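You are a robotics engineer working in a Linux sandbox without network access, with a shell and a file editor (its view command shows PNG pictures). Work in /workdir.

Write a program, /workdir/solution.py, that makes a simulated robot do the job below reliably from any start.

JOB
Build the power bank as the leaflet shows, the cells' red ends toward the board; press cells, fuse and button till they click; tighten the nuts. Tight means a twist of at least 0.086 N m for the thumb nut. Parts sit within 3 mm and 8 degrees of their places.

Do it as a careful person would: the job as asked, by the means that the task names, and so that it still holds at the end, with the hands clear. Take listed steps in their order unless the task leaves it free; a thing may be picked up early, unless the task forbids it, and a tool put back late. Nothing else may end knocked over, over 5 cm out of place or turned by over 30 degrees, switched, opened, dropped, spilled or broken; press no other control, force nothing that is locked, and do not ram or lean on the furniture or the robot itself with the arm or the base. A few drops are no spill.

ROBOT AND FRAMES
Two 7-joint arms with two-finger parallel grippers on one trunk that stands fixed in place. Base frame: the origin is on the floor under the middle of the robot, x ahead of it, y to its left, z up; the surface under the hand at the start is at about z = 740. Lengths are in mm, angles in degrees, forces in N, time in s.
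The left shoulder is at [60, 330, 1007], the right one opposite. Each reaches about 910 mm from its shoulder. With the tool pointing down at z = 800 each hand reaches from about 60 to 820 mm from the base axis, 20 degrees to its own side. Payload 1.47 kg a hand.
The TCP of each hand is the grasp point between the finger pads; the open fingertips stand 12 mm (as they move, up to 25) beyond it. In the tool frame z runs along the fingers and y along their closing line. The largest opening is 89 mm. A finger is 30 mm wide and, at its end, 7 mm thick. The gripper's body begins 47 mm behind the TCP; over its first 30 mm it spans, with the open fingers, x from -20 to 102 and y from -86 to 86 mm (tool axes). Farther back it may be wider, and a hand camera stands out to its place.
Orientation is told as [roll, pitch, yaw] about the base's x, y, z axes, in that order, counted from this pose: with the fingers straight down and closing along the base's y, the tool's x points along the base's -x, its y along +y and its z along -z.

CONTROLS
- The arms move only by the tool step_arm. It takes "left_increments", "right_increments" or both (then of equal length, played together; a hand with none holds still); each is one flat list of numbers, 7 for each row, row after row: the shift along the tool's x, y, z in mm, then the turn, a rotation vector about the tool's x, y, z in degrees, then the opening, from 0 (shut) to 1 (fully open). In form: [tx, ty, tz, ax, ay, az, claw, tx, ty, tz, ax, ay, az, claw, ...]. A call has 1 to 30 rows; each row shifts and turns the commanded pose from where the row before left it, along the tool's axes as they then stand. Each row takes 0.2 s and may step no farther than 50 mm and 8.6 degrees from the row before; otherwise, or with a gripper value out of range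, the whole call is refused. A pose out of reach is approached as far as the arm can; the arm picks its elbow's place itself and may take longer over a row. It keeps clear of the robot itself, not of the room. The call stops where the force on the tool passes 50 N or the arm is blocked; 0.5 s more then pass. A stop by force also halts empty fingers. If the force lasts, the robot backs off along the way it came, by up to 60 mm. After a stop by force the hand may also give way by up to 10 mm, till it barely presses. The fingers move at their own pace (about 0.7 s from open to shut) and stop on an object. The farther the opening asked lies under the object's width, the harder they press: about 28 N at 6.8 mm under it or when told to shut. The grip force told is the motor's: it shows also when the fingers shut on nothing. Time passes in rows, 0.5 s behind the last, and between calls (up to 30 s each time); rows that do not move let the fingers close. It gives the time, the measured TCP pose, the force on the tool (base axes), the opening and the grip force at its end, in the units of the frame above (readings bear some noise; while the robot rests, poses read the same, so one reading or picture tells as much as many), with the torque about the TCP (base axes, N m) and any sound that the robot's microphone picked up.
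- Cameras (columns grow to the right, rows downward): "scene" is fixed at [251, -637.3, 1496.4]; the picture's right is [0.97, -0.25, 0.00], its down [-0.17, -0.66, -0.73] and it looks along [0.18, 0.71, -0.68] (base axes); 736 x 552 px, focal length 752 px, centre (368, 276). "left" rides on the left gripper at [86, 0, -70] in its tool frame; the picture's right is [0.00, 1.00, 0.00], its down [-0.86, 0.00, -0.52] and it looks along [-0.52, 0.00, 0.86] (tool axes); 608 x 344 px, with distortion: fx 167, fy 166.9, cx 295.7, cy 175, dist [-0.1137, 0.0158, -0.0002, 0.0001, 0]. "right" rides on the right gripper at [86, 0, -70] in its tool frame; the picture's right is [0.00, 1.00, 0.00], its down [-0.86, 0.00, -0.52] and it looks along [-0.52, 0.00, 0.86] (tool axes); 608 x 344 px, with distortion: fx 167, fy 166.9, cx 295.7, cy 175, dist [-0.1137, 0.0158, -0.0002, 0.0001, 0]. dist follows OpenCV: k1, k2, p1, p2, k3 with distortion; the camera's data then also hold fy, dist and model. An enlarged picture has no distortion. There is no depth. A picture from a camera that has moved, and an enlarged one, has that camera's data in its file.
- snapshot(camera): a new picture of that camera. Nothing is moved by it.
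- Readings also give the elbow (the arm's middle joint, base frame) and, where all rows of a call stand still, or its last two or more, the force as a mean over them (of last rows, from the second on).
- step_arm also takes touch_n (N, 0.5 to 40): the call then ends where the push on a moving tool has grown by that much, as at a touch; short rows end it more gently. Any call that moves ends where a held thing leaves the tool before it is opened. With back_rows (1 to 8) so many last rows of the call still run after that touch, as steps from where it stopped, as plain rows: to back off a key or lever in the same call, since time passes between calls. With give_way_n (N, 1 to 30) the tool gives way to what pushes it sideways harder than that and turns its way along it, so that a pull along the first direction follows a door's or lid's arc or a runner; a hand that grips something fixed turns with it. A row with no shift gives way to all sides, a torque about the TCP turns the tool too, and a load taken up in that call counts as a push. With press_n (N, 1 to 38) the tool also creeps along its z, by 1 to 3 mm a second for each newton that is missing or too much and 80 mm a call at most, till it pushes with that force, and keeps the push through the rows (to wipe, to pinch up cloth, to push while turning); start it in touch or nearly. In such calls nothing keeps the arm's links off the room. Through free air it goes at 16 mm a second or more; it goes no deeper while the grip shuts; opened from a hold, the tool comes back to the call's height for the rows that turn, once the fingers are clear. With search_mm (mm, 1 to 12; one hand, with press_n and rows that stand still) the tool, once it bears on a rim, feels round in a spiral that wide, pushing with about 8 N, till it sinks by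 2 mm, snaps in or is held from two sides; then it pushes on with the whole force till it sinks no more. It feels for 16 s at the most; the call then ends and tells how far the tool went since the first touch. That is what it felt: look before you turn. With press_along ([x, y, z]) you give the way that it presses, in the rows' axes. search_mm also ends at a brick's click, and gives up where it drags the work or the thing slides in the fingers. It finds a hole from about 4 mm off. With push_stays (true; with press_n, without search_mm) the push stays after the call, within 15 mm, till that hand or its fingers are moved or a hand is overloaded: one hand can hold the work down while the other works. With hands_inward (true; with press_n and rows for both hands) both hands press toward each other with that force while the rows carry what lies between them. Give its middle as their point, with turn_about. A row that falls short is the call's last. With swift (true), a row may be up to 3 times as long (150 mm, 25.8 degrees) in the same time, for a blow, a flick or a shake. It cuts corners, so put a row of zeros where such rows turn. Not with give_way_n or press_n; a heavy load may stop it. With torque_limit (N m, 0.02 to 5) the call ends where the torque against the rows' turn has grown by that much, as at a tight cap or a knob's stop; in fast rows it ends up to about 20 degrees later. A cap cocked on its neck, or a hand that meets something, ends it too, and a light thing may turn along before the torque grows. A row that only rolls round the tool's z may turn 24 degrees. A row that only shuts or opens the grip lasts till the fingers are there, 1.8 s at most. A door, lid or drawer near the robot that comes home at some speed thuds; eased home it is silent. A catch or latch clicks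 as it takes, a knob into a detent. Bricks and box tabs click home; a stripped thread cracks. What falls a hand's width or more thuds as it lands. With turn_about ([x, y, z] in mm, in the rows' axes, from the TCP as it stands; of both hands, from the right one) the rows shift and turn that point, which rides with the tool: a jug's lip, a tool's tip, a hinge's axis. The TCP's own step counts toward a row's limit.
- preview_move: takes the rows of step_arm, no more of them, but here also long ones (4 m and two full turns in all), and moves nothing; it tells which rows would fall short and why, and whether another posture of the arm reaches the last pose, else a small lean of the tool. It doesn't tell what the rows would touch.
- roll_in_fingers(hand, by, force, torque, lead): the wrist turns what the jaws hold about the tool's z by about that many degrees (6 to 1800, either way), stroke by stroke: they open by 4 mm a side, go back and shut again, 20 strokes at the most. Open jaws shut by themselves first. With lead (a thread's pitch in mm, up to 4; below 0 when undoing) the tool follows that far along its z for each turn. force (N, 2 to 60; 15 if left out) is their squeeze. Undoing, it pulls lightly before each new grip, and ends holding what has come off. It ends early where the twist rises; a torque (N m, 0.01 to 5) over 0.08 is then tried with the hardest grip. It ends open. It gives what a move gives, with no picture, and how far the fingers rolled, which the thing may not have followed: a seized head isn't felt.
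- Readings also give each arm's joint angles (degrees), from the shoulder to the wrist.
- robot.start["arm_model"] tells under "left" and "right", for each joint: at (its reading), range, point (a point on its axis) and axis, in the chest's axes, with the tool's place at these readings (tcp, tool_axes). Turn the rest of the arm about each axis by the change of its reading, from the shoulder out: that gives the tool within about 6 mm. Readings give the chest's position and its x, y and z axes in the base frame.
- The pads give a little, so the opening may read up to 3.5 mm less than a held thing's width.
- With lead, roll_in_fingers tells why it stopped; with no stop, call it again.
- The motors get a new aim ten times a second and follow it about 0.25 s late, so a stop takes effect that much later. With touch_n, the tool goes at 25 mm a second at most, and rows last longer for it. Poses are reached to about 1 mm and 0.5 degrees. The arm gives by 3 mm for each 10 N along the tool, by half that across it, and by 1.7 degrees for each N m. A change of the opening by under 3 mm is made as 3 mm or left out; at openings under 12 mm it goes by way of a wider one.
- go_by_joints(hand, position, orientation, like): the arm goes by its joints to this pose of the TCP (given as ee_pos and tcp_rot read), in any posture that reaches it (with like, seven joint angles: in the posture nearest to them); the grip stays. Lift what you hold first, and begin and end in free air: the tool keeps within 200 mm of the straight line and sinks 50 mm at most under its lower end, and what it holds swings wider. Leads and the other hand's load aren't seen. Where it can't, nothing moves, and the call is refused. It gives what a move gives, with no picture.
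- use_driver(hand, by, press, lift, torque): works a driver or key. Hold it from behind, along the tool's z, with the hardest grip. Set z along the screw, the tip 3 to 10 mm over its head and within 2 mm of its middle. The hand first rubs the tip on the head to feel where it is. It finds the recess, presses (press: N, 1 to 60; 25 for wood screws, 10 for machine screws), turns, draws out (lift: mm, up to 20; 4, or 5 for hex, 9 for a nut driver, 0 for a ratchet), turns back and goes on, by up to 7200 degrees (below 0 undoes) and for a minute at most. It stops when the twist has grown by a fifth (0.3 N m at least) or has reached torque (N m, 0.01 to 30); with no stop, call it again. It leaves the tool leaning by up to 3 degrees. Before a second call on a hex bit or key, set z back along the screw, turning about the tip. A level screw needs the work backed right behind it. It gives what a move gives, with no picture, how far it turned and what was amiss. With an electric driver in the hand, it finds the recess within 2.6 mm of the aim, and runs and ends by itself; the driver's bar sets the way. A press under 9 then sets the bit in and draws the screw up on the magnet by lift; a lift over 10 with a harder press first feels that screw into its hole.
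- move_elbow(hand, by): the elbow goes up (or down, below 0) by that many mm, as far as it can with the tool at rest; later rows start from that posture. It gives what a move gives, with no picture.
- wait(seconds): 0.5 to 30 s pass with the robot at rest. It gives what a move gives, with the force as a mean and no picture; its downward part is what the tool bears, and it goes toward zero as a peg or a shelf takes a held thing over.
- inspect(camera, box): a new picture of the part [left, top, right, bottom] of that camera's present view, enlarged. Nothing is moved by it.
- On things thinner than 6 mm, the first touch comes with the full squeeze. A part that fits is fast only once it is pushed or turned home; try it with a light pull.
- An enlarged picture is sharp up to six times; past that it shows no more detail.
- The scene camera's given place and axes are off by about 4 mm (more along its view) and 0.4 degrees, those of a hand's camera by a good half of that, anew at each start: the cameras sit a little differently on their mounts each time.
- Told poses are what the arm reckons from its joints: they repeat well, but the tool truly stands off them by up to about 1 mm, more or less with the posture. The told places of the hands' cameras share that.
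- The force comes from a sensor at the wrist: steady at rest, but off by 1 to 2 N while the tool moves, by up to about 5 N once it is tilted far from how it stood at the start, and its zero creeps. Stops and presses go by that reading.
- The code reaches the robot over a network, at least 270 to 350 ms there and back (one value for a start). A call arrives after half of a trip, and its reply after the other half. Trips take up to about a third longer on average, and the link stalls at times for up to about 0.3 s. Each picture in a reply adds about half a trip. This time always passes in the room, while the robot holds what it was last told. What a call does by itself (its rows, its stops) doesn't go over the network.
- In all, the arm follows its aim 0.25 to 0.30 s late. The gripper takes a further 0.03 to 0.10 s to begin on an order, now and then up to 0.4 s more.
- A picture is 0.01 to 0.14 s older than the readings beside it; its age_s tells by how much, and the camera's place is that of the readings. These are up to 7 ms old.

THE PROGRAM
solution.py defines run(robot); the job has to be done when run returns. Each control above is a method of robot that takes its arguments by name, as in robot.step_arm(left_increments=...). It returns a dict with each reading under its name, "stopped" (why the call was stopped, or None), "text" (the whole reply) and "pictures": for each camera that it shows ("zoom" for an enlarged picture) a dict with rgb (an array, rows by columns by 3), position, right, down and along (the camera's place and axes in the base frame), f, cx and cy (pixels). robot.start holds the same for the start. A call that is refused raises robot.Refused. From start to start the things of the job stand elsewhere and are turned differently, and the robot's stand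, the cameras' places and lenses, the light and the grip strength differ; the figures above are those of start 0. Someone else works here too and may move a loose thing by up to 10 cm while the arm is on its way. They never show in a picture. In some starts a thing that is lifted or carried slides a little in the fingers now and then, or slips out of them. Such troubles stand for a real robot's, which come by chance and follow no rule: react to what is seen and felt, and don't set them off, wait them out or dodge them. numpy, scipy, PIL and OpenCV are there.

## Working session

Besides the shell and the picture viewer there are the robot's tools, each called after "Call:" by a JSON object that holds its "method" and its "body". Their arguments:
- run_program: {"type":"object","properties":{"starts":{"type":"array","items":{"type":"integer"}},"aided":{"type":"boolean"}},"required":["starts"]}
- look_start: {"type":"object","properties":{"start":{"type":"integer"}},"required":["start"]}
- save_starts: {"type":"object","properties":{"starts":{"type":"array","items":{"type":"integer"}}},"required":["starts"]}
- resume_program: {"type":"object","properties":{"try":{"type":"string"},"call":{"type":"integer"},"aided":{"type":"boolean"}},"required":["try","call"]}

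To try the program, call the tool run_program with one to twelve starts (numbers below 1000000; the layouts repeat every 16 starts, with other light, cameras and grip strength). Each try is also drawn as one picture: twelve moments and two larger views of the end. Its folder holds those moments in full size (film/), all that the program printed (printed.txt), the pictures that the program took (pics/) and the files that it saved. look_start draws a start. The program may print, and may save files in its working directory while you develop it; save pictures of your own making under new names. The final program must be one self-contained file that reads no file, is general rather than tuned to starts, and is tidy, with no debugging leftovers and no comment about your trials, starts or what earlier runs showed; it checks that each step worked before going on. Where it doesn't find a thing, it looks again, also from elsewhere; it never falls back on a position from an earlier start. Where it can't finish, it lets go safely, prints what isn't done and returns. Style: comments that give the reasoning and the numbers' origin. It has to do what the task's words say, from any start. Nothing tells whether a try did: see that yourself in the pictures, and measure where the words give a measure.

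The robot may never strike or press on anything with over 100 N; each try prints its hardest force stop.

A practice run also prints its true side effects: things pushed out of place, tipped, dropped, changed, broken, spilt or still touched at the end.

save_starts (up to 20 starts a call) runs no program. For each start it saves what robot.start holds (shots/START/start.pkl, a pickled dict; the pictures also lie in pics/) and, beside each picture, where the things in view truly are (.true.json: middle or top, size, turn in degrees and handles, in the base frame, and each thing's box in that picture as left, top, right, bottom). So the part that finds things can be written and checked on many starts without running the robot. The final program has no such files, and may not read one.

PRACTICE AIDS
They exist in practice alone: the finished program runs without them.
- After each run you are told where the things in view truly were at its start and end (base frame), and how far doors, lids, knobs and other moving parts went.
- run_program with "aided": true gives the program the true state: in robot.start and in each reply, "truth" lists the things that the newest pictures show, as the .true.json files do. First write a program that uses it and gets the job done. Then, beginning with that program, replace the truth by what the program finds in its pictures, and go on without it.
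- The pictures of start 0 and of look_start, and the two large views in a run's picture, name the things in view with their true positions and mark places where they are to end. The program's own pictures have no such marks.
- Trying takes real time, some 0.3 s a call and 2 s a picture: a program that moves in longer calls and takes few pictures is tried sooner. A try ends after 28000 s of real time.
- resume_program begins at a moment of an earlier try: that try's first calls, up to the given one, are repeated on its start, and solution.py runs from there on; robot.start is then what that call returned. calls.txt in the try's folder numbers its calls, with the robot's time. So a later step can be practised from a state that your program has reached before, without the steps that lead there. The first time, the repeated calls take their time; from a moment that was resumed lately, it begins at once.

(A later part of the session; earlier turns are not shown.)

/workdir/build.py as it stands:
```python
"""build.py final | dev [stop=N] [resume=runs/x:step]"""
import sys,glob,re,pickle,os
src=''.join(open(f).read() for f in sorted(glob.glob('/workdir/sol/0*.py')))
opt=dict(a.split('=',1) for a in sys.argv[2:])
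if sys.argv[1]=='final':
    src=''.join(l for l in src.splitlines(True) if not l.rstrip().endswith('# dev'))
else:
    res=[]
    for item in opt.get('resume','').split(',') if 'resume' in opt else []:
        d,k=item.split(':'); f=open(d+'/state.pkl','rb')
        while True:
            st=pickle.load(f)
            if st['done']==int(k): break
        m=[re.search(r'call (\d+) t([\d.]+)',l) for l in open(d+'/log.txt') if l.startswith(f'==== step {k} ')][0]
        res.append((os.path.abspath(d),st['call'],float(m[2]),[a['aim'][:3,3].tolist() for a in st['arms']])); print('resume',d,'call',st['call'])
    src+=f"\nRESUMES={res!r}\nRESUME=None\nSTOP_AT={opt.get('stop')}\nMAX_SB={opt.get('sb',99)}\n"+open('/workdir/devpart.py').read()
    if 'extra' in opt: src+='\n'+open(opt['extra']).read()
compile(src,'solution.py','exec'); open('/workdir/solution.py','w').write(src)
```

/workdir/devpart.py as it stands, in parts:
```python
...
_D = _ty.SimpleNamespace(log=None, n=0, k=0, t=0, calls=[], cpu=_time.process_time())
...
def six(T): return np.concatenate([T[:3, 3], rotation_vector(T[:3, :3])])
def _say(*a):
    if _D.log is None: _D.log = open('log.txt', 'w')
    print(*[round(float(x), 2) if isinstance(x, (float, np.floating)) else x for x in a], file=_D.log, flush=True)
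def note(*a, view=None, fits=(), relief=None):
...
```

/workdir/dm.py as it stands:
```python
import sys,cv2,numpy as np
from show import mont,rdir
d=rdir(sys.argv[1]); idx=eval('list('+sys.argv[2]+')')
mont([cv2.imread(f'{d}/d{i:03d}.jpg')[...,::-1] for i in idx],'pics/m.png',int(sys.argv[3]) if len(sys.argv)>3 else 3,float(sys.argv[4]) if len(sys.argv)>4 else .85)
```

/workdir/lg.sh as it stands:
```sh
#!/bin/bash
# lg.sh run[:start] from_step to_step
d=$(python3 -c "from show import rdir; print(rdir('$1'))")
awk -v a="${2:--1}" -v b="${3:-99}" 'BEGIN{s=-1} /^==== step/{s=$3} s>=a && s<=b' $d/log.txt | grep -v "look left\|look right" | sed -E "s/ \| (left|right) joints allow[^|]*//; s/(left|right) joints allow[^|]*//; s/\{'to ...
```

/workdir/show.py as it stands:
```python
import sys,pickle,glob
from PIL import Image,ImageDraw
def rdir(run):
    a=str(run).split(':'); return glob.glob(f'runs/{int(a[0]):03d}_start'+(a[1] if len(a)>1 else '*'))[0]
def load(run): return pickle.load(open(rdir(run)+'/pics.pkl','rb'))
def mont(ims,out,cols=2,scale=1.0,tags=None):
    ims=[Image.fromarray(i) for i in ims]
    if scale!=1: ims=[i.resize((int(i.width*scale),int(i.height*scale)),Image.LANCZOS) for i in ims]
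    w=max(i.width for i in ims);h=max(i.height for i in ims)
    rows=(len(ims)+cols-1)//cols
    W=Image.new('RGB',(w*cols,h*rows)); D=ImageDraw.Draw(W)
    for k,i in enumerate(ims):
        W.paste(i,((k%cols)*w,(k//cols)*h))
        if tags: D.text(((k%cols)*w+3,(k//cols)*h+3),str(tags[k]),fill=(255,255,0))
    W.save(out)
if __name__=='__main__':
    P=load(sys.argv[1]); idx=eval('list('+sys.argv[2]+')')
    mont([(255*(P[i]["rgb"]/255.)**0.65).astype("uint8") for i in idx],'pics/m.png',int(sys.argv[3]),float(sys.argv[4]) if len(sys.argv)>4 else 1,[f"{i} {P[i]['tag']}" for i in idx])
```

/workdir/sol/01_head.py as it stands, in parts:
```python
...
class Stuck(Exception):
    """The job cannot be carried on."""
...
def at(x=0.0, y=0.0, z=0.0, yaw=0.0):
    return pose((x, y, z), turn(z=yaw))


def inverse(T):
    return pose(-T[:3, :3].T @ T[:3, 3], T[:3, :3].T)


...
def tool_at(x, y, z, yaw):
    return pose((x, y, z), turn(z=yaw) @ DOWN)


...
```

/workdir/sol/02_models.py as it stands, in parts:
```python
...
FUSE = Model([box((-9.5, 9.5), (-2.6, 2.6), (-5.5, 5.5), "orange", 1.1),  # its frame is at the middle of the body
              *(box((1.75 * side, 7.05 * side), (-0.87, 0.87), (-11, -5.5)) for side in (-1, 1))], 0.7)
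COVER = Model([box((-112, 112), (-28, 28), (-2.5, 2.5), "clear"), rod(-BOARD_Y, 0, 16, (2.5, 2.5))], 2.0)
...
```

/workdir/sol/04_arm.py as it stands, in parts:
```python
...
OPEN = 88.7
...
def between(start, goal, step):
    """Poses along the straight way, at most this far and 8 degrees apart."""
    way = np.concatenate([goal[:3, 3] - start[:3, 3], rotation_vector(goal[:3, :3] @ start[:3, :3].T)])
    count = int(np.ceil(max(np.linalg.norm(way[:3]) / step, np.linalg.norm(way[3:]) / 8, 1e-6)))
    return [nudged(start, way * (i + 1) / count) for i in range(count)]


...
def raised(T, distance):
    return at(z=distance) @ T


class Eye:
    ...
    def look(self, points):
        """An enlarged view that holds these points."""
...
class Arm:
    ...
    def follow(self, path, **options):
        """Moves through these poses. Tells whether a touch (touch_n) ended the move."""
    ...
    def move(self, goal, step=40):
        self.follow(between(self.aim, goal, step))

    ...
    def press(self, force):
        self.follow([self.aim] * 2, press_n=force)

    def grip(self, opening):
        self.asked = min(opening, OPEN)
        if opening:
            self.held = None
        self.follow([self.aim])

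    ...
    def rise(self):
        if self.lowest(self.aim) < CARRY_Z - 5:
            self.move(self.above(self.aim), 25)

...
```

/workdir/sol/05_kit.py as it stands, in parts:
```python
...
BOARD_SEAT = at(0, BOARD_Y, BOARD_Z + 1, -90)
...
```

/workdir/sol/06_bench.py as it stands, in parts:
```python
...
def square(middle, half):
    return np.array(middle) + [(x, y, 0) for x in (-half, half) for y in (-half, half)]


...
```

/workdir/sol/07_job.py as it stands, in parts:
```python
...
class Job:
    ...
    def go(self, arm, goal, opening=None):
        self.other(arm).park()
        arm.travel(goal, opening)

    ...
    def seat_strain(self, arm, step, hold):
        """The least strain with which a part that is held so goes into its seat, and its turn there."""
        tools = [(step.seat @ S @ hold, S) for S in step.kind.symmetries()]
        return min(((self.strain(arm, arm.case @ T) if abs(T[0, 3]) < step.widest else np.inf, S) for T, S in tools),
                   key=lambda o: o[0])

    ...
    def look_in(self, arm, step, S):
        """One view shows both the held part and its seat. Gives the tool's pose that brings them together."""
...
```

```bash
cd /workdir && W=520 ./lg.sh 24:3 10 10 | tail -n +14
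```

```text
#303 t658.5 l 4  [342.6 -18.3 826.3] [0.0 -0.1 93.3] F [0.1 -0.1 -0.4] w 18.9 J3 -24 J7 -40 
#304 t665.1 l 29  [482.7 27.3 866.1] [-0.2 -45.1 -90.2] F [0.2 -1.5 -1.0] w 18.9 J3 -40 J7 56 
#305 t670.6 r 23  [481.1 -94.9 892.2] [-0.4 45.2 -90.5] F [2.6 1.8 -1.6] w 31.4 J3 -94 J7 -86 
#307 t672.9 r 4  [481.5 -38.3 885.8] [0.0 44.9 -90.1] F [2.7 1.7 -1.3] w 31.4 J3 -100 J7 -82 
  @ offered [-0.39 -0.21  0.19 -0.75  0.05 -0.29] 0.86 [d004]
  @ offered [d005]
#309 t674.7 r 1  [481.1 -33.1 880.9] [-0.5 44.0 -90.7] F [2.3 1.4 -1.4] w 31.4 J3 -101 J7 -81 
#310 t677.0 r 7 T3 [481.8 -25.2 872.2] [-0.4 44.0 -90.7] F [2.6 1.4 -1.4] w 31.4 J3 -104 J7 -81 
#311 t678.2 r 1  [482.1 -25.4 872.1] [-0.9 44.4 -91.0] F [3.3 1.4 -1.4] w 18.9 J3 -104 J7 -81 
#312 t679.5 l 1  [482.6 27.4 866.2] [-0.2 -45.1 -89.8] F [0.4 -1.7 -1.1] w 30.7 J3 -40 J7 56 
#313 t680.9 l 2  [482.9 69.6 907.8] [0.1 -45.1 -90.2] F [0.6 -1.8 -1.0] w 31.4 J3 -44 J7 60 
#314 t684.7 l 14  [299.9 500.9 999.6] [0.0 0.0 -145.1] F [-0.2 -0.1 0.1] w 31.4 J3 -44 J7 36 
#315 t689.1 r 18  [458.7 -329.8 979.9] [-0.1 -0.1 179.7] F [0.8 0.6 -0.9] w 18.9 J3 -34 J7 9 
#316 t690.9 r go_by_joints {'position': [459.35 -329.9 979.95] 'orientation': [0 0 180] 'like': [0 0 0 115 0 65 0]} [459.7 -329.9 979.8] [0.0 0.0 179.8] F [0.8 0.6 -0.8] w 18.9 J3 -0 J7 0 
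#317 t693.8 r 10  [412.6 -122.0 836.7] [-0.1 0.0 -179.9] F [0.8 0.4 -0.9] w 18.9 J3 18 J7 31 
  @ in hand [  9.45  -0.    25.93 127.2  127.2    0.18] [  9.48  -0.3   26.84 127.2  127.2    0.15] 0.77 [d006]
  @ sight [ 406.53 -120.6   754.29   -0.01   -0.06  -89.57] 0.58 [0.09 0.02 0.14] [d007]
#319 t695.8 r 1  [413.7 -121.8 832.5] [0.3 0.3 -179.3] F [0.8 0.6 -0.7] w 18.9 J3 18 J7 31 
#320 t700.2 r 20 T3 [414.2 -121.9 800.5] [-0.1 0.1 -179.4] F [1.2 0.7 0.0] w 18.9 J3 18 J7 32 | stopped in row 18 (right hand): TOUCH
  @ lowered 5.09 [ 0.15  0.14 -5.09] 
  @ truth touch [d8] [('circuit' [408.0 -120.0 765.0] -90.0 4 [752.0 777.0]) ('orange ' [425.0 -121.0 772.0] -89.0 1 [763.0 781.0])]
#322 t718.2 r 2 {'press_n': 12 'search_mm': 3} [415.2 -119.5 796.8] [0.3 -0.4 179.0] F [1.2 -3.0 8.2] w 18.9 J3 17 J7 35 | the right tool went since the first touch: [-0.3 2.3 -1.8]
  @ truth searched [d9] [('circuit' [410.0 -119.0 765.0] -91.0 9 [751.0 780.0]) ('orange ' [426.0 -119.0 769.0] -91.0 6 [760.0 778.0])]
#324 t720.0 r 2 {'press_n': 16} [415.4 -119.6 796.4] [0.2 0.0 179.8] F [-2.4 -5.3 15.4] w 18.9 J3 17 J7 34 
  @ truth 16 [d10] [('circuit' [411.0 -119.0 765.0] -90.0 10 [750.0 780.0]) ('orange ' [426.0 -119.0 769.0] -91.0 5 [760.0 778.0])]
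#326 t721.7 r 2 {'press_n': 22} [416.5 -120.0 795.0] [0.2 0.3 179.8] F [-1.4 -6.3 18.7] w 18.9 J3 17 J7 34 
  @ truth 22 [d11] [('circuit' [411.0 -119.0 766.0] -90.0 12 [750.0 782.0]) ('orange ' [427.0 -120.0 768.0] -90.0 1 [759.0 777.0])]
#328 t723.5 r 2 {'press_n': 30} [417.6 -119.7 790.0] [0.0 0.5 179.8] F [-0.3 -6.9 20.4] w 19.2 J3 17 J7 35 | heard: snap
  @ truth 30 [d12] [('circuit' [411.0 -119.0 765.0] -90.0 11 [750.0 781.0]) ('orange ' [428.0 -119.0 765.0] -90.0 8 [755.0 774.0])]
#330 t725.2 r 2 {'press_n': 2} [415.7 -119.7 790.8] [0.1 0.0 179.9] F [4.9 -1.9 1.5] w 19.2 J3 17 J7 34 
  @ truth eased [d13] [('circuit' [408.0 -119.0 765.0] -90.0 7 [752.0 778.0]) ('orange ' [425.0 -119.0 766.0] -90.0 9 [756.0 775.0])]
#332 t727.1 r 2  [413.3 -117.8 835.4] [0.1 -0.7 -179.7] F [1.0 0.5 -1.1] w 19.2 J3 18 J7 31 
#333 t730.8 r 14  [299.2 -500.1 999.3] [-0.2 -0.2 145.0] F [1.0 0.7 -1.1] w 19.2 J3 -16 J7 10 
```

```bash
cd /workdir && python3 dm.py 24:3 '[6,7,8,9,11,12]' 2 1.2
```

```text
(no output)
```

View /workdir/pics/m.png

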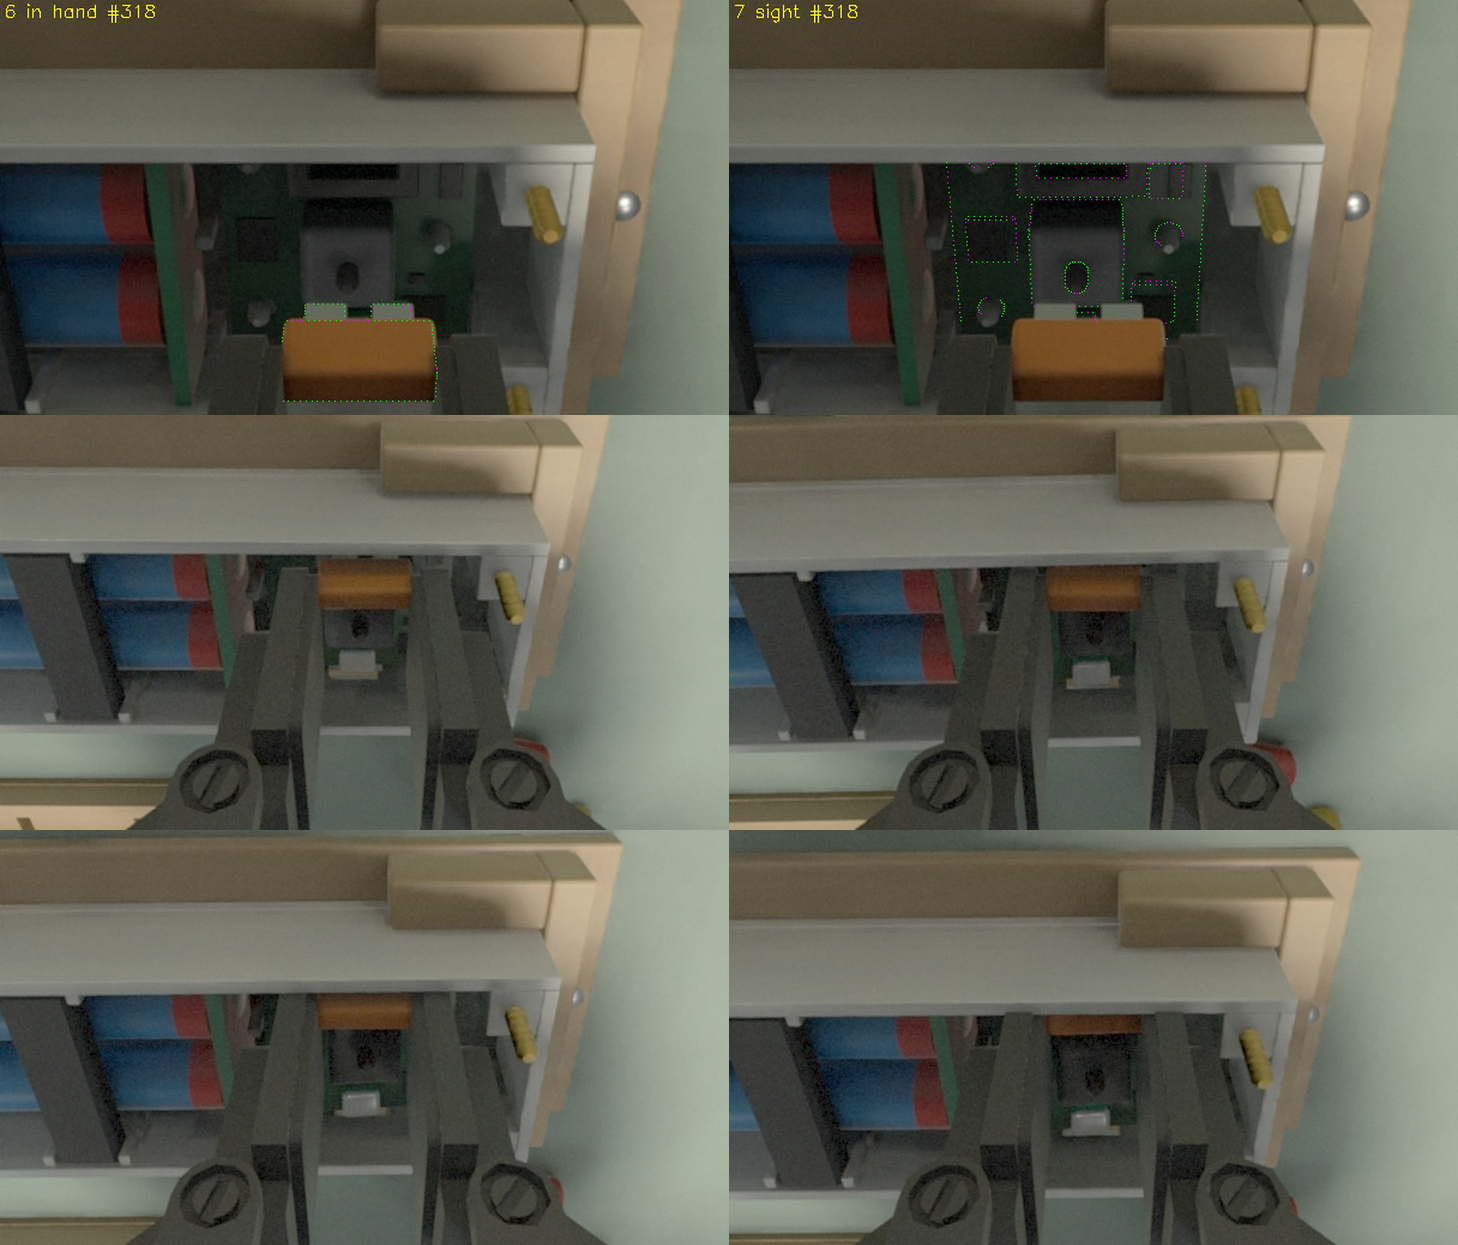

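```bash
cd /workdir && cat > exp/fuse2.py <<'EOF'
def _truth(job, arm, tag):
    r = job.robot._r.inspect(camera=arm.hand, box=[220,150,370,260]); _D.n += 1
    _D.k += 1; cv2.imwrite(f'd{_D.k:03d}.jpg', (255*(r['pictures']['zoom']['rgb']/255.)**.5).astype(np.uint8)[..., ::-1])
    _say('  @ truth', tag, f'[d{_D.k}]', [(t['name'][:7], t['centre'], t['yaw'], t.get('tilt'), t['foot_top_z']) for t in r.get('truth', []) if 'fuse' in str(t) or 'board' in str(t)])
def put_in(self, arm, step):
    S = self.seat_strain(arm, step, inverse(arm.held.pose))[1]
    home = self.look_in(arm, step, S)
    note('home', six(home))
    for dy in (0, 0.6, -0.6):
      for dx in (0, -0.6, 0.6, -1.2, 1.2):
        h = at(dx, dy) @ home
        arm.move(raised(h, 9), 10)
        touched = arm.follow(between(arm.aim, raised(h, -1), 0.7), touch_n=1.5)
        high = arm.tool[2,3] - home[2,3]
        note('tap', dx, dy, high, arm.tool[:2,3]-home[:2,3])
        if high < 3: break
      else: continue
      break
    _truth(self, arm, 'touch')
    for f in (6, 10, 16, 22, 30):
        if arm.clicked: break
        arm.press(f)
        _truth(self, arm, f)
    arm.press(2)
    _truth(self, arm, 'eased')
    arm.grip(25)
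    _truth(self, arm, 'open')
    raise Stuck('exp')
Job.put_in = put_in
EOF
python3 build.py dev sb=1 resume=runs/022_start3:10 extra=exp/fuse2.py
```

```text
resume runs/022_start3 call 293
```

Call:
{"method": "resume_program", "body": {"try": "runs/022_start3", "call": 293, "aided": true}}

```text
start 3: the program ran to its end; ended at 766 s after 72 calls; force stops 0; side effects: none; picture: runs/025_start3/film.png
truly, at the start (base frame, mm): contact plate middle [278.0, 35.0, 755.0], turned -90.0 degrees; contact plate middle [278.0, -5.0, 755.0], turned -90.0 degrees; contact plate middle [278.0, -45.0, 755.0], turned -90.0 degrees; cell clamp middle [224.0, 167.0, 744.0], turned -142.0 degrees; cell clamp middle [591.0, -187.0, 744.0], turned 66.0 degrees; circuit board middle [336.0, -274.0, 750.0], turned -107.0 degrees; clear cover middle [523.0, -45.0, 756.0], turned -90.0 degrees; blue cell middle [242.0, 84.0, 749.0], turned 176.0 degrees; blue cell middle [258.0, 154.0, 749.0], turned -110.0 degrees; blue cell middle [545.0, 131.0, 749.0], turned -69.0 degrees; blue cell middle [597.0, -97.0, 749.0], turned 39.0 degrees; orange fuse middle [329.0, -58.0, 743.0], turned -177.0 degrees; red button cap middle [329.0, -173.0, 746.0], turned -107.0 degrees; thumb nut middle [481.0, -47.0, 745.0], turned -143.0 degrees; thumb nut middle [290.0, -197.0, 745.0], turned 12.0 degrees; thumb nut middle [217.0, 14.0, 745.0], turned -157.0 degrees
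truly, at the end (base frame, mm): contact plate middle [408.0, 50.0, 762.0], turned -90.0 degrees; contact plate middle [407.0, -90.0, 762.0], turned -90.0 degrees; contact plate middle [408.0, -20.0, 762.0], turned -90.0 degrees; cell clamp middle [407.0, 15.0, 772.0], turned 90.0 degrees; cell clamp middle [407.0, -55.0, 772.0], turned -90.0 degrees; circuit board middle [407.0, -119.0, 764.0], turned -90.0 degrees; clear cover middle [523.0, -45.0, 756.0], turned -90.0 degrees; blue cell middle [397.0, -55.0, 759.0], turned -90.0 degrees; blue cell middle [419.0, 15.0, 759.0], turned -90.0 degrees; blue cell middle [419.0, -55.0, 759.0], turned -90.0 degrees; blue cell middle [397.0, 15.0, 759.0], turned -90.0 degrees; orange fuse middle [424.0, -120.0, 767.0], turned -90.0 degrees; red button cap middle [329.0, -173.0, 746.0], turned -107.0 degrees; thumb nut middle [481.0, -47.0, 745.0], turned -143.0 degrees; thumb nut middle [290.0, -197.0, 745.0], turned 12.0 degrees; thumb nut middle [217.0, 14.0, 745.0], turned -157.0 degrees
Stopped: exp. Not done: fuse, button cap, cover, thumb nut, thumb nut, thumb nut, thumb nut.
```

```bash
cd /workdir && W=200 ./lg.sh 25:3 10 10 | tail -n +28
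```

```text
#317 t694.0 r 10  [413.7 -121.2 836.5] [-0.4 0.0 -179.9] F [0.9 0.5 -0.9] w 18.9 J3 19 J7 30 
  @ in hand [   9.41    0.     25.44 -127.22 -127.22    0.12] [   9.62   -0.35   26.36 -127.21 -127.21    0.18] 0.83 [d006]
  @ sight [ 406.4  -120.52  754.23   -0.03   -0.07  -89.79] 0.61 [0.09 0.02 0.14] [d007]
  @ home [ 413.94 -121.76  794.93  179.95    0.33   -0.21] 
#319 t696.6 r 4  [413.2 -121.9 803.9] [-0.3 0.0 -180.0] F [0.9 0.8 -0.8] w 18.9 J3 18 J7 32 
#320 t698.7 r 15 {'touch_n': 1.5} [414.2 -121.4 801.3] [0.0 -0.4 -180.0] F [0.7 0.6 -0.6] w 18.9 J3 18 J7 33 | stopped in row 6 (right hand): TOUCH
  @ tap 0 0 6.37 [0.26 0.36] 
#321 t699.8 r 1  [412.4 -121.9 803.7] [0.4 -0.1 -179.5] F [0.7 0.7 -0.9] w 18.9 J3 18 J7 33 
#322 t702.2 r 15 {'touch_n': 1.5} [413.0 -121.5 801.1] [0.4 0.0 -179.5] F [1.0 0.7 -0.2] w 18.9 J3 18 J7 33 | stopped in row 8 (right hand): TOUCH
  @ tap -0.6 0 6.17 [-0.94  0.26] 
#323 t703.2 r 1  [414.3 -122.1 803.5] [-0.3 -0.1 180.0] F [0.6 0.5 -1.1] w 18.9 J3 18 J7 32 
#324 t705.2 r 14 {'touch_n': 1.5} [414.5 -121.9 801.1] [-0.3 0.0 -180.0] F [0.8 0.7 -0.3] w 18.9 J3 18 J7 32 | stopped in row 6 (right hand): TOUCH
  @ tap 0.6 0 6.17 [ 0.56 -0.14] 
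#325 t706.3 r 1  [413.1 -121.9 803.4] [0.0 -0.4 -179.5] F [0.8 0.4 -0.6] w 18.9 J3 18 J7 32 
#326 t708.5 r 14 {'touch_n': 1.5} [413.2 -121.6 800.9] [0.0 -0.4 -179.5] F [1.0 0.3 -0.2] w 18.9 J3 18 J7 32 | stopped in row 7 (right hand): TOUCH
  @ tap -1.2 0 5.97 [-0.74  0.16] 
#327 t709.6 r 1  [414.5 -121.6 804.1] [0.4 0.0 -180.0] F [0.7 0.7 -0.7] w 18.9 J3 18 J7 34 
#328 t712.0 r 15 {'touch_n': 1.5} [414.7 -121.4 800.3] [0.4 0.0 -180.0] F [1.0 0.6 -0.4] w 18.9 J3 18 J7 34 | stopped in row 8 (right hand): TOUCH
  @ tap 1.2 0 5.37 [0.76 0.36] 
#329 t713.1 r 1  [413.5 -121.8 804.3] [-0.4 0.0 -179.5] F [0.7 0.9 -0.8] w 18.9 J3 18 J7 32 
#330 t715.6 r 15 {'touch_n': 1.5} [414.4 -122.0 799.9] [-0.3 0.0 -179.5] F [1.3 0.4 0.1] w 18.9 J3 18 J7 32 | stopped in row 8 (right hand): TOUCH
  @ tap 0 0.6 4.97 [ 0.46 -0.24] 
#331 t716.6 r 1  [412.7 -120.3 804.5] [0.4 0.0 -180.0] F [1.1 0.4 -0.7] w 18.9 J3 18 J7 34 
#332 t719.2 r 15 {'touch_n': 1.5} [412.8 -120.7 800.7] [0.4 0.0 -180.0] F [1.2 0.8 -0.1] w 18.9 J3 18 J7 34 | stopped in row 8 (right hand): TOUCH
  @ tap -0.6 0.6 5.77 [-1.14  1.06] 
#333 t720.3 r 1  [414.6 -121.4 803.6] [0.0 -0.4 180.0] F [0.9 0.4 -0.8] w 18.9 J3 18 J7 33 
#334 t722.3 r 15 {'touch_n': 1.5} [414.7 -121.0 801.0] [0.0 -0.4 -180.0] F [0.6 0.6 -0.5] w 18.9 J3 18 J7 33 | stopped in row 6 (right hand): TOUCH
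  @ tap 0.6 0.6 6.07 [0.76 0.76] 
#335 t723.4 r 1  [412.2 -122.0 803.7] [-0.3 -0.1 -179.5] F [1.1 0.7 -0.5] w 18.9 J3 18 J7 32 
#336 t726.0 r 15 {'touch_n': 1.5} [413.4 -121.5 800.2] [-0.3 0.0 -179.5] F [1.0 0.4 -0.4] w 18.9 J3 18 J7 32 | stopped in row 9 (right hand): TOUCH
  @ tap -1.2 0.6 5.27 [-0.54  0.26] 
#337 t727.1 r 1  [414.1 -121.0 804.2] [0.4 0.0 -180.0] F [0.8 0.7 -0.7] w 18.9 J3 18 J7 34 
#338 t729.5 r 15 {'touch_n': 1.5} [414.0 -121.0 800.3] [0.4 -0.1 -180.0] F [1.0 0.6 -0.4] w 18.9 J3 18 J7 34 | stopped in row 8 (right hand): TOUCH
  @ tap 1.2 0.6 5.37 [0.06 0.76] 
#339 t730.6 r 1  [413.7 -123.4 803.9] [-0.3 -0.1 -179.5] F [1.0 0.5 -0.8] w 18.9 J3 18 J7 32 
#340 t733.3 r 15 {'touch_n': 1.5} [414.5 -123.0 799.9] [-0.3 0.0 -179.5] F [1.2 0.6 -0.4] w 18.9 J3 18 J7 32 | stopped in row 9 (right hand): TOUCH
  @ tap 0 -0.6 4.97 [ 0.56 -1.24] 
#341 t734.3 r 1  [412.8 -121.8 803.4] [0.4 0.0 -180.0] F [0.8 0.4 -1.0] w 18.9 J3 18 J7 34 
#342 t736.9 r 14 {'touch_n': 1.5} [413.3 -122.0 800.1] [0.4 0.0 -180.0] F [1.0 0.4 -0.1] w 18.9 J3 18 J7 34 | stopped in row 9 (right hand): TOUCH
  @ tap -0.6 -0.6 5.17 [-0.64 -0.24] 
#343 t737.9 r 1  [414.6 -122.3 804.3] [0.0 -0.4 -179.5] F [1.0 0.5 -0.7] w 18.9 J3 18 J7 32 
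#344 t740.5 r 15 {'touch_n': 1.5} [414.6 -122.3 800.0] [0.1 -0.4 -179.5] F [1.0 0.5 -0.3] w 18.9 J3 18 J7 32 | stopped in row 9 (right hand): TOUCH
  @ tap 0.6 -0.6 5.07 [ 0.66 -0.54] 
#345 t741.6 r 1  [412.4 -122.3 803.9] [-0.3 0.0 180.0] F [0.9 0.6 -0.8] w 18.9 J3 18 J7 32 
#346 t743.9 r 15 {'touch_n': 1.5} [412.2 -122.8 800.9] [-0.3 0.0 180.0] F [1.0 0.5 0.2] w 18.9 J3 18 J7 33 | stopped in row 7 (right hand): TOUCH
  @ tap -1.2 -0.6 5.97 [-1.74 -1.04] 
#347 t745.0 r 1  [414.8 -121.6 804.3] [0.4 0.0 -180.0] F [1.2 0.4 -0.7] w 18.9 J3 18 J7 34 
#348 t747.5 r 15 {'touch_n': 1.5} [415.0 -121.7 800.2] [0.4 0.0 -180.0] F [1.1 0.7 0.1] w 18.9 J3 18 J7 34 | stopped in row 8 (right hand): TOUCH
  @ tap 1.2 -0.6 5.27 [1.06 0.06] 
  @ truth touch [d8] [('circuit' [408.0 -120.0 764.0] -90.0 3 [753.0 776.0]) ('orange ' [426.0 -121.0 773.0] -90.0 5 [764.0 782.0])]
#350 t749.5 r 2 {'press_n': 6} [416.8 -122.0 799.3] [0.3 0.3 -179.9] F [-0.2 -1.0 7.9] w 18.9 J3 18 J7 34 
  @ truth 6 [d9] [('circuit' [410.0 -120.0 767.0] -91.0 15 [750.0 784.0]) ('orange ' [428.0 -121.0 772.0] -90.0 5 [763.0 781.0])]
#352 t751.3 r 2 {'press_n': 10} [416.8 -122.0 799.2] [0.2 0.4 -179.8] F [-0.1 -0.7 9.2] w 18.9 J3 18 J7 34 
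  @ truth 10 [d10] [('circuit' [410.0 -120.0 767.0] -91.0 14 [750.0 783.0]) ('orange ' [428.0 -121.0 772.0] -90.0 5 [763.0 781.0])]
#354 t753.0 r 2 {'press_n': 16} [417.0 -121.8 799.1] [0.2 0.6 -179.9] F [-2.9 -2.2 15.7] w 18.9 J3 18 J7 34 
  @ truth 16 [d11] [('circuit' [410.0 -120.0 766.0] -91.0 14 [750.0 783.0]) ('orange ' [429.0 -121.0 771.0] -90.0 5 [763.0 780.0])]
#356 t754.9 r 2 {'press_n': 22} [417.8 -121.1 799.0] [0.1 0.8 -179.8] F [-5.7 -4.1 22.9] w 18.9 J3 18 J7 34 
  @ truth 22 [d12] [('circuit' [411.0 -119.0 766.0] -91.0 13 [750.0 783.0]) ('orange ' [429.0 -121.0 771.0] -90.0 6 [762.0 780.0])]
#358 t756.6 r 2 {'press_n': 30} [417.6 -121.5 796.4] [0.2 0.8 -179.8] F [-6.3 -5.7 25.9] w 19.2 J3 18 J7 34 
  @ truth 30 [d13] [('circuit' [411.0 -119.0 766.0] -91.0 14 [750.0 783.0]) ('orange ' [429.0 -121.0 771.0] -90.0 7 [762.0 780.0])]
#360 t758.4 r 2 {'press_n': 2} [415.9 -121.6 797.2] [0.2 0.2 -179.8] F [2.4 1.2 2.1] w 19.2 J3 18 J7 34 
  @ truth eased [d14] [('circuit' [409.0 -119.0 766.0] -91.0 10 [751.0 781.0]) ('orange ' [427.0 -121.0 772.0] -90.0 7 [762.0 781.0])]
#362 t760.1 r 1  [415.0 -122.1 795.4] [0.2 0.1 -179.8] F [0.8 0.8 -0.6] w 25.3 J3 18 J7 34 
  @ truth open [d15] [('circuit' [407.0 -119.0 764.0] -90.0 0 [754.0 773.0]) ('orange ' [424.0 -120.0 767.0] -90.0 67 [761.0 773.0])]
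#364 t761.9 r 2  [415.1 -122.3 824.2] [0.2 0.2 -179.8] F [0.7 0.6 -0.4] w 25.3 J3 18 J7 32 
#365 t765.9 r 15  [301.6 -500.2 1000.8] [0.0 -0.2 145.3] F [1.1 1.2 -0.6] w 25.3 J3 -15 J7 9 
```

```bash
cd /workdir && cat > exp/fuse3.py <<'EOF'
def _truth(job, arm, tag):
    r = job.robot._r.inspect(camera=arm.hand, box=[220,150,370,260]); _D.n += 1
    _D.k += 1; cv2.imwrite(f'd{_D.k:03d}.jpg', (255*(r['pictures']['zoom']['rgb']/255.)**.5).astype(np.uint8)[..., ::-1])
    _say('  @ truth', tag, f'[d{_D.k}]', [(t['name'][:7], t['centre'], t['yaw'], t.get('tilt'), t['foot_top_z']) for t in r.get('truth', []) if 'fuse' in str(t) or 'board' in str(t)])
_views = []
def _keep(tag, v):
    _views.append((tag, v.rgb.astype(np.uint8), v.f, v.centre, v.camera, v.tool)); _pk.dump(_views, open('views.pkl', 'wb'))
_fetch = Job.fetch
def fetch(self, step):
    arm = self.arms[1]
    slot = (arm.case @ BOARD_SEAT @ at(0.95, 17.1, 8.8))[:3, 3]
    for yaw in (180, 90):
        self.go(arm, tool_at(*slot[:2], 806, yaw) @ at(x=-86), OPEN)
        _keep('slot', arm.eye.look(square(slot, 12)))
    return _fetch(self, step)
Job.fetch = fetch
_ho = Job.hand_over
def hand_over(self, giver, step):
    _keep('giver', giver.eye.look(square((giver.tool @ giver.held.pose)[:3, 3], 12)))
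    return _ho(self, giver, step)
Job.hand_over = hand_over
def put_in(self, arm, step):
    S = self.seat_strain(arm, step, inverse(arm.held.pose))[1]
    for opts in (dict(press_n=4, search_mm=2), dict(press_n=8, search_mm=2), dict(press_n=2, search_mm=1.5), dict(press_n=4, search_mm=1), dict(press_n=8, search_mm=3)):
        home = self.look_in(arm, step, S)
        _keep('held', arm.eye.look(square((arm.tool @ arm.held.pose)[:3, 3], 12)))
        note('home', six(home))
        arm.move(raised(home, 10), 20)
        arm.follow(between(arm.aim, raised(home, -1), 0.7), touch_n=1.5)
        note('touch', arm.tool[:3,3]-home[:3,3])
        if arm.tool[2,3]-home[2,3] > 3:
            try: arm.follow([arm.aim]*2, **opts)
            except Setback as e: note(e)
        note('searched', arm.tool[:3,3]-home[:3,3])
        _truth(self, arm, 'searched')
        if arm.clicked: break
        arm.press(1)
    arm.rise()
    raise Stuck('exp')
Job.put_in = put_in
EOF
sed -i 's/(-0.87, 0.87), (-11, -5.5))/(-0.87, 0.87), (-11.5, -5.5))/' sol/02_models.py
python3 build.py dev sb=1 resume=runs/022_start3:10 extra=exp/fuse3.py
```

```text
resume runs/022_start3 call 293
```

Call:
{"method": "resume_program", "body": {"try": "runs/022_start3", "call": 293, "aided": true}}

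```text
start 3: the program ran to its end; ended at 839 s after 76 calls; force stops 0; side effects: pb fuse is still touched; picture: runs/026_start3/film.png
truly, at the start (base frame, mm): contact plate middle [278.0, 35.0, 755.0], turned -90.0 degrees; contact plate middle [278.0, -5.0, 755.0], turned -90.0 degrees; contact plate middle [278.0, -45.0, 755.0], turned -90.0 degrees; cell clamp middle [224.0, 167.0, 744.0], turned -142.0 degrees; cell clamp middle [591.0, -187.0, 744.0], turned 66.0 degrees; circuit board middle [336.0, -274.0, 750.0], turned -107.0 degrees; clear cover middle [523.0, -45.0, 756.0], turned -90.0 degrees; blue cell middle [242.0, 84.0, 749.0], turned 176.0 degrees; blue cell middle [258.0, 154.0, 749.0], turned -110.0 degrees; blue cell middle [545.0, 131.0, 749.0], turned -69.0 degrees; blue cell middle [597.0, -97.0, 749.0], turned 39.0 degrees; orange fuse middle [329.0, -58.0, 743.0], turned -177.0 degrees; red button cap middle [329.0, -173.0, 746.0], turned -107.0 degrees; thumb nut middle [481.0, -47.0, 745.0], turned -143.0 degrees; thumb nut middle [290.0, -197.0, 745.0], turned 12.0 degrees; thumb nut middle [217.0, 14.0, 745.0], turned -157.0 degrees
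truly, at the end (base frame, mm): contact plate middle [408.0, 50.0, 762.0], turned -90.0 degrees; contact plate middle [409.0, -90.0, 762.0], turned -90.0 degrees; contact plate middle [408.0, -20.0, 762.0], turned -90.0 degrees; cell clamp middle [408.0, 15.0, 772.0], turned 90.0 degrees; cell clamp middle [408.0, -56.0, 772.0], turned -90.0 degrees; circuit board middle [409.0, -119.0, 764.0], turned -90.0 degrees; clear cover middle [523.0, -45.0, 756.0], turned -90.0 degrees; blue cell middle [397.0, -55.0, 759.0], turned -90.0 degrees; blue cell middle [420.0, 15.0, 759.0], turned -90.0 degrees; blue cell middle [420.0, -55.0, 759.0], turned -90.0 degrees; blue cell middle [397.0, 15.0, 759.0], turned -90.0 degrees; orange fuse middle [308.0, -505.0, 973.0], turned -125.0 degrees; red button cap middle [329.0, -173.0, 746.0], turned -107.0 degrees; thumb nut middle [481.0, -47.0, 745.0], turned -143.0 degrees; thumb nut middle [290.0, -197.0, 745.0], turned 12.0 degrees; thumb nut middle [217.0, 14.0, 745.0], turned -157.0 degrees
Stopped: exp. Not done: fuse, button cap, cover, thumb nut, thumb nut, thumb nut, thumb nut.
```

```bash
cd /workdir && W=260 ./lg.sh 26:3 10 10 | tail -n +30
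```

```text
#322 t695.6 r 18  [459.8 -329.2 981.2] [0.4 -0.2 180.0] F [0.9 0.6 -1.0] w 18.9 J3 -33 J7 9 
#323 t697.5 r go_by_joints {'position': [459.9 -329.6 980.6] 'orientation': [0 0 180] 'like': [0 0 0 115 0 65 0]} [460.4 -329.7 980.5] [0.2 -0.2 -179.9] F [0.7 0.8 -0.8] w 18.9 J3 0 J7 0 
#324 t700.5 r 10  [415.3 -120.5 838.1] [-0.1 0.2 -180.0] F [0.9 0.5 -0.7] w 18.9 J3 18 J7 31 
  @ in hand [  9.36  -0.    25.97 127.19 127.19   0.19] [  9.55  -0.41  26.76 127.23 127.22   0.1 ] 0.76 [d006]
  @ sight [ 406.17 -120.54  754.18   -0.05   -0.07  -89.79] 0.62 [0.09 0.02 0.14] [d007]
  @ home [ 413.67 -121.82  795.23  179.93    0.32    0.17] 
#327 t703.0 r 2  [413.6 -121.5 805.6] [-0.1 0.2 -180.0] F [0.7 0.7 -0.5] w 18.9 J3 18 J7 33 
#328 t705.6 r 16 {'touch_n': 1.5} [414.5 -121.0 801.3] [-0.1 0.2 -180.0] F [1.0 0.5 -0.3] w 18.9 J3 18 J7 33 | stopped in row 9 (right hand): TOUCH
  @ touch [0.83 0.82 6.07] 
#329 t723.1 r 2 {'press_n': 4 'search_mm': 2} [415.1 -121.4 799.0] [0.2 0.7 -178.7] F [0.8 -0.1 3.0] w 18.9 J3 18 J7 33 | the right tool went since the first touch: [0.5 -0.1 -1.5]
  @ searched [1.43 0.42 3.77] 
  @ truth searched [d8] [('circuit' [409.0 -120.0 766.0] -90.0 12 [750.0 782.0]) ('orange ' [426.0 -121.0 771.0] -89.0 2 [762.0 779.0])]
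#331 t724.8 r 2 {'press_n': 1} [415.0 -121.3 799.3] [0.2 0.7 -179.7] F [1.3 0.5 0.5] w 18.9 J3 18 J7 34 
#332 t726.2 r 2  [414.3 -121.4 838.1] [0.2 0.7 -179.7] F [1.0 0.6 -0.9] w 18.9 J3 18 J7 31 
#333 t727.5 r 2  [415.1 -122.2 837.9] [0.1 -0.1 -179.7] F [1.1 0.5 -0.9] w 18.9 J3 18 J7 31 
  @ in hand [  9.55  -0.41  26.76 127.23 127.22   0.1 ] [  9.46  -0.39  27.02 127.23 127.23   0.06] 0.73 [d009]
  @ sight [ 406.56 -120.35  754.13   -0.07   -0.07  -90.06] 0.54 [0.09 0.02 0.14] [d010]
  @ home [ 414.16 -121.65  795.43  179.93   -0.1     0.13] 
#336 t730.1 r 2  [414.3 -121.3 805.8] [0.1 0.1 179.8] F [1.1 0.5 -0.6] w 18.9 J3 18 J7 33 
#337 t732.6 r 16 {'touch_n': 1.5} [414.5 -121.4 801.0] [0.1 0.1 179.8] F [1.3 0.4 -0.1] w 18.9 J3 18 J7 34 | stopped in row 8 (right hand): TOUCH
  @ touch [0.34 0.25 5.57] 
#338 t750.3 r 2 {'press_n': 8 'search_mm': 2} [415.2 -121.8 797.2] [-0.3 0.6 179.2] F [1.4 2.3 6.3] w 18.9 J3 17 J7 34 | the right tool went since the first touch: [0.0 -0.4 -2.0]
  @ searched [ 1.04 -0.15  1.77] 
  @ truth searched [d11] [('circuit' [410.0 -121.0 766.0] -91.0 12 [750.0 782.0]) ('orange ' [426.0 -121.0 769.0] -91.0 2 [760.0 778.0])]
#340 t752.0 r 2 {'press_n': 1} [414.5 -122.5 797.8] [-0.2 0.6 179.8] F [3.1 3.6 0.5] w 18.9 J3 17 J7 34 
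#341 t753.3 r 2  [412.8 -123.3 836.5] [0.1 0.2 179.8] F [0.8 0.3 -0.9] w 18.9 J3 18 J7 31 
#342 t754.5 r 2  [413.8 -122.4 837.7] [0.1 -0.5 179.8] F [0.9 0.8 -0.6] w 18.9 J3 18 J7 31 
  @ in hand [  9.46  -0.39  27.02 127.23 127.23   0.06] [  9.34  -0.39  26.99 127.22 127.22   0.06] 0.79 [d012]
  @ sight [ 405.66 -120.72  754.49   -0.05   -0.02  -89.85] 0.59 [0.09 0.02 0.14] [d013]
  @ home [ 413.4  -122.02  795.76  179.99    0.23    0.1 ] 
#345 t757.2 r 2  [413.2 -122.2 804.9] [0.2 0.1 -179.9] F [1.1 0.9 -0.2] w 18.9 J3 17 J7 33 
#346 t759.9 r 16 {'touch_n': 1.5} [413.5 -122.7 802.0] [0.2 0.1 -179.9] F [1.3 0.7 0.0] w 18.9 J3 17 J7 33 | stopped in row 9 (right hand): TOUCH
  @ touch [ 0.1  -0.68  6.24] 
#347 t777.3 r 2 {'press_n': 2 'search_mm': 1.5} [415.6 -122.7 800.2] [0.0 0.3 -178.5] F [2.1 -0.7 1.5] w 18.9 J3 17 J7 32 | the right tool went since the first touch: [1.7 0.1 -1.3]
  @ searched [ 2.2  -0.68  4.44] 
  @ truth searched [d14] [('circuit' [409.0 -120.0 766.0] -90.0 10 [751.0 780.0]) ('orange ' [426.0 -121.0 772.0] -89.0 2 [763.0 781.0])]
#349 t779.1 r 2 {'press_n': 1} [414.6 -121.5 800.6] [0.0 0.4 -179.5] F [1.4 0.4 1.0] w 18.9 J3 17 J7 33 
#350 t780.4 r 2  [414.5 -122.1 837.3] [0.0 0.3 -179.5] F [1.1 0.9 -0.7] w 18.9 J3 17 J7 30 
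#351 t781.7 r 2  [415.7 -122.5 838.2] [-0.1 -0.4 -179.9] F [1.1 1.0 -0.7] w 18.9 J3 17 J7 30 
  @ in hand [  9.34  -0.39  26.99 127.22 127.22   0.06] [  9.4   -0.34  27.04 127.24 127.23   0.01] 0.72 [d015]
  @ sight [ 406.24 -120.52  754.03   -0.02   -0.15  -89.57] 0.61 [0.09 0.02 0.14] [d016]
  @ home [ 413.86 -121.7   795.37  179.93    0.67    0.21] 
#354 t784.5 r 2  [414.1 -121.4 805.5] [0.2 0.2 -179.5] F [1.0 1.0 -0.3] w 18.9 J3 17 J7 33 
#355 t787.0 r 16 {'touch_n': 1.5} [414.2 -121.7 801.3] [0.2 0.2 -179.5] F [1.0 0.9 -0.2] w 18.9 J3 17 J7 33 | stopped in row 8 (right hand): TOUCH
  @ touch [ 0.34 -0.    5.93] 
#356 t804.7 r 2 {'press_n': 4 'search_mm': 1} [415.1 -121.2 798.7] [0.2 0.7 -178.5] F [0.7 0.0 5.4] w 18.9 J3 17 J7 33 | the right tool went since the first touch: [0.4 0.3 -1.6]
  @ searched [1.24 0.5  3.33] 
  @ truth searched [d17] [('circuit' [409.0 -120.0 766.0] -90.0 12 [750.0 782.0]) ('orange ' [425.0 -121.0 770.0] -89.0 2 [762.0 779.0])]
#358 t806.5 r 2 {'press_n': 1} [414.9 -121.3 799.0] [0.3 0.7 -179.4] F [1.4 0.4 1.1] w 18.9 J3 17 J7 34 
#359 t807.8 r 2  [414.6 -121.1 838.7] [0.1 0.3 -179.4] F [1.2 1.1 -0.6] w 18.9 J3 17 J7 31 
#360 t809.0 r 2  [414.6 -121.5 838.4] [0.1 0.3 -180.0] F [1.2 0.8 -0.5] w 18.9 J3 17 J7 31 
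  @ in hand [  9.4   -0.34  27.04 127.24 127.23   0.01] [  9.33  -0.37  27.19 127.24 127.23  -0.  ] 0.74 [d018]
  @ sight [ 406.07 -120.33  754.16   -0.07   -0.02  -89.68] 0.59 [0.09 0.02 0.14] [d019]
  @ home [ 413.85 -121.58  795.63  179.99    0.49    0.02] 
#363 t811.7 r 2  [413.7 -121.9 805.8] [-0.2 -0.3 -179.9] F [1.0 0.9 -0.3] w 18.9 J3 17 J7 32 
#364 t814.3 r 16 {'touch_n': 1.5} [414.2 -121.9 801.2] [-0.2 -0.3 -179.9] F [1.3 0.9 -0.1] w 18.9 J3 17 J7 32 | stopped in row 9 (right hand): TOUCH
  @ touch [ 0.35 -0.32  5.57] 
#365 t831.9 r 2 {'press_n': 8 'search_mm': 3} [416.6 -120.9 796.8] [-0.1 -0.1 179.3] F [-4.0 2.1 7.4] w 18.9 J3 16 J7 34 | the right tool went since the first touch: [1.5 0.9 -1.7]
  @ searched [2.75 0.68 1.17] 
  @ truth searched [d20] [('circuit' [411.0 -119.0 766.0] -91.0 12 [750.0 782.0]) ('orange ' [427.0 -121.0 770.0] -91.0 2 [761.0 779.0])]
#367 t833.7 r 2 {'press_n': 1} [416.9 -122.0 797.0] [-0.2 -0.5 -179.9] F [-2.3 3.2 2.0] w 18.9 J3 16 J7 32 
#368 t834.9 r 2  [417.7 -123.1 839.2] [0.2 -0.2 -179.9] F [1.0 0.9 -0.9] w 18.9 J3 17 J7 30 
#369 t838.6 r 14  [299.2 -499.9 1000.7] [-0.3 0.2 144.7] F [1.1 0.9 -0.6] w 18.9 J3 -16 J7 10 
```

```bash
cd /workdir && python3 - <<'EOF'
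import pickle,numpy as np,cv2
from show import mont
V=pickle.load(open('runs/026_start3/views.pkl','rb'))
ims=[]
for tag,rgb,f,c,cam,tool in V[:4]:
    print(tag,f,c,np.round(cam[:3,3],1))
    a=rgb.astype(np.float32); 
    top=np.percentile(a[100:250,200:400],97)
    ims.append((255*np.clip(a/top,0,1)**.7).astype(np.uint8))
mont(ims,'pics/m.png',2,1.35)
EOF
```

```text
slot 862.6 [302.  715.5] [ 424.1 -119.2  875.9]
slot 865.4 [306.4 702.8] [ 425.2 -120.3  876.1]
giver 960.8 [ 299.7 -108.2] [ 346.2 -105.   896.2]
held 982.4 [305.6  48.7] [ 500.3 -121.   909.3]
```

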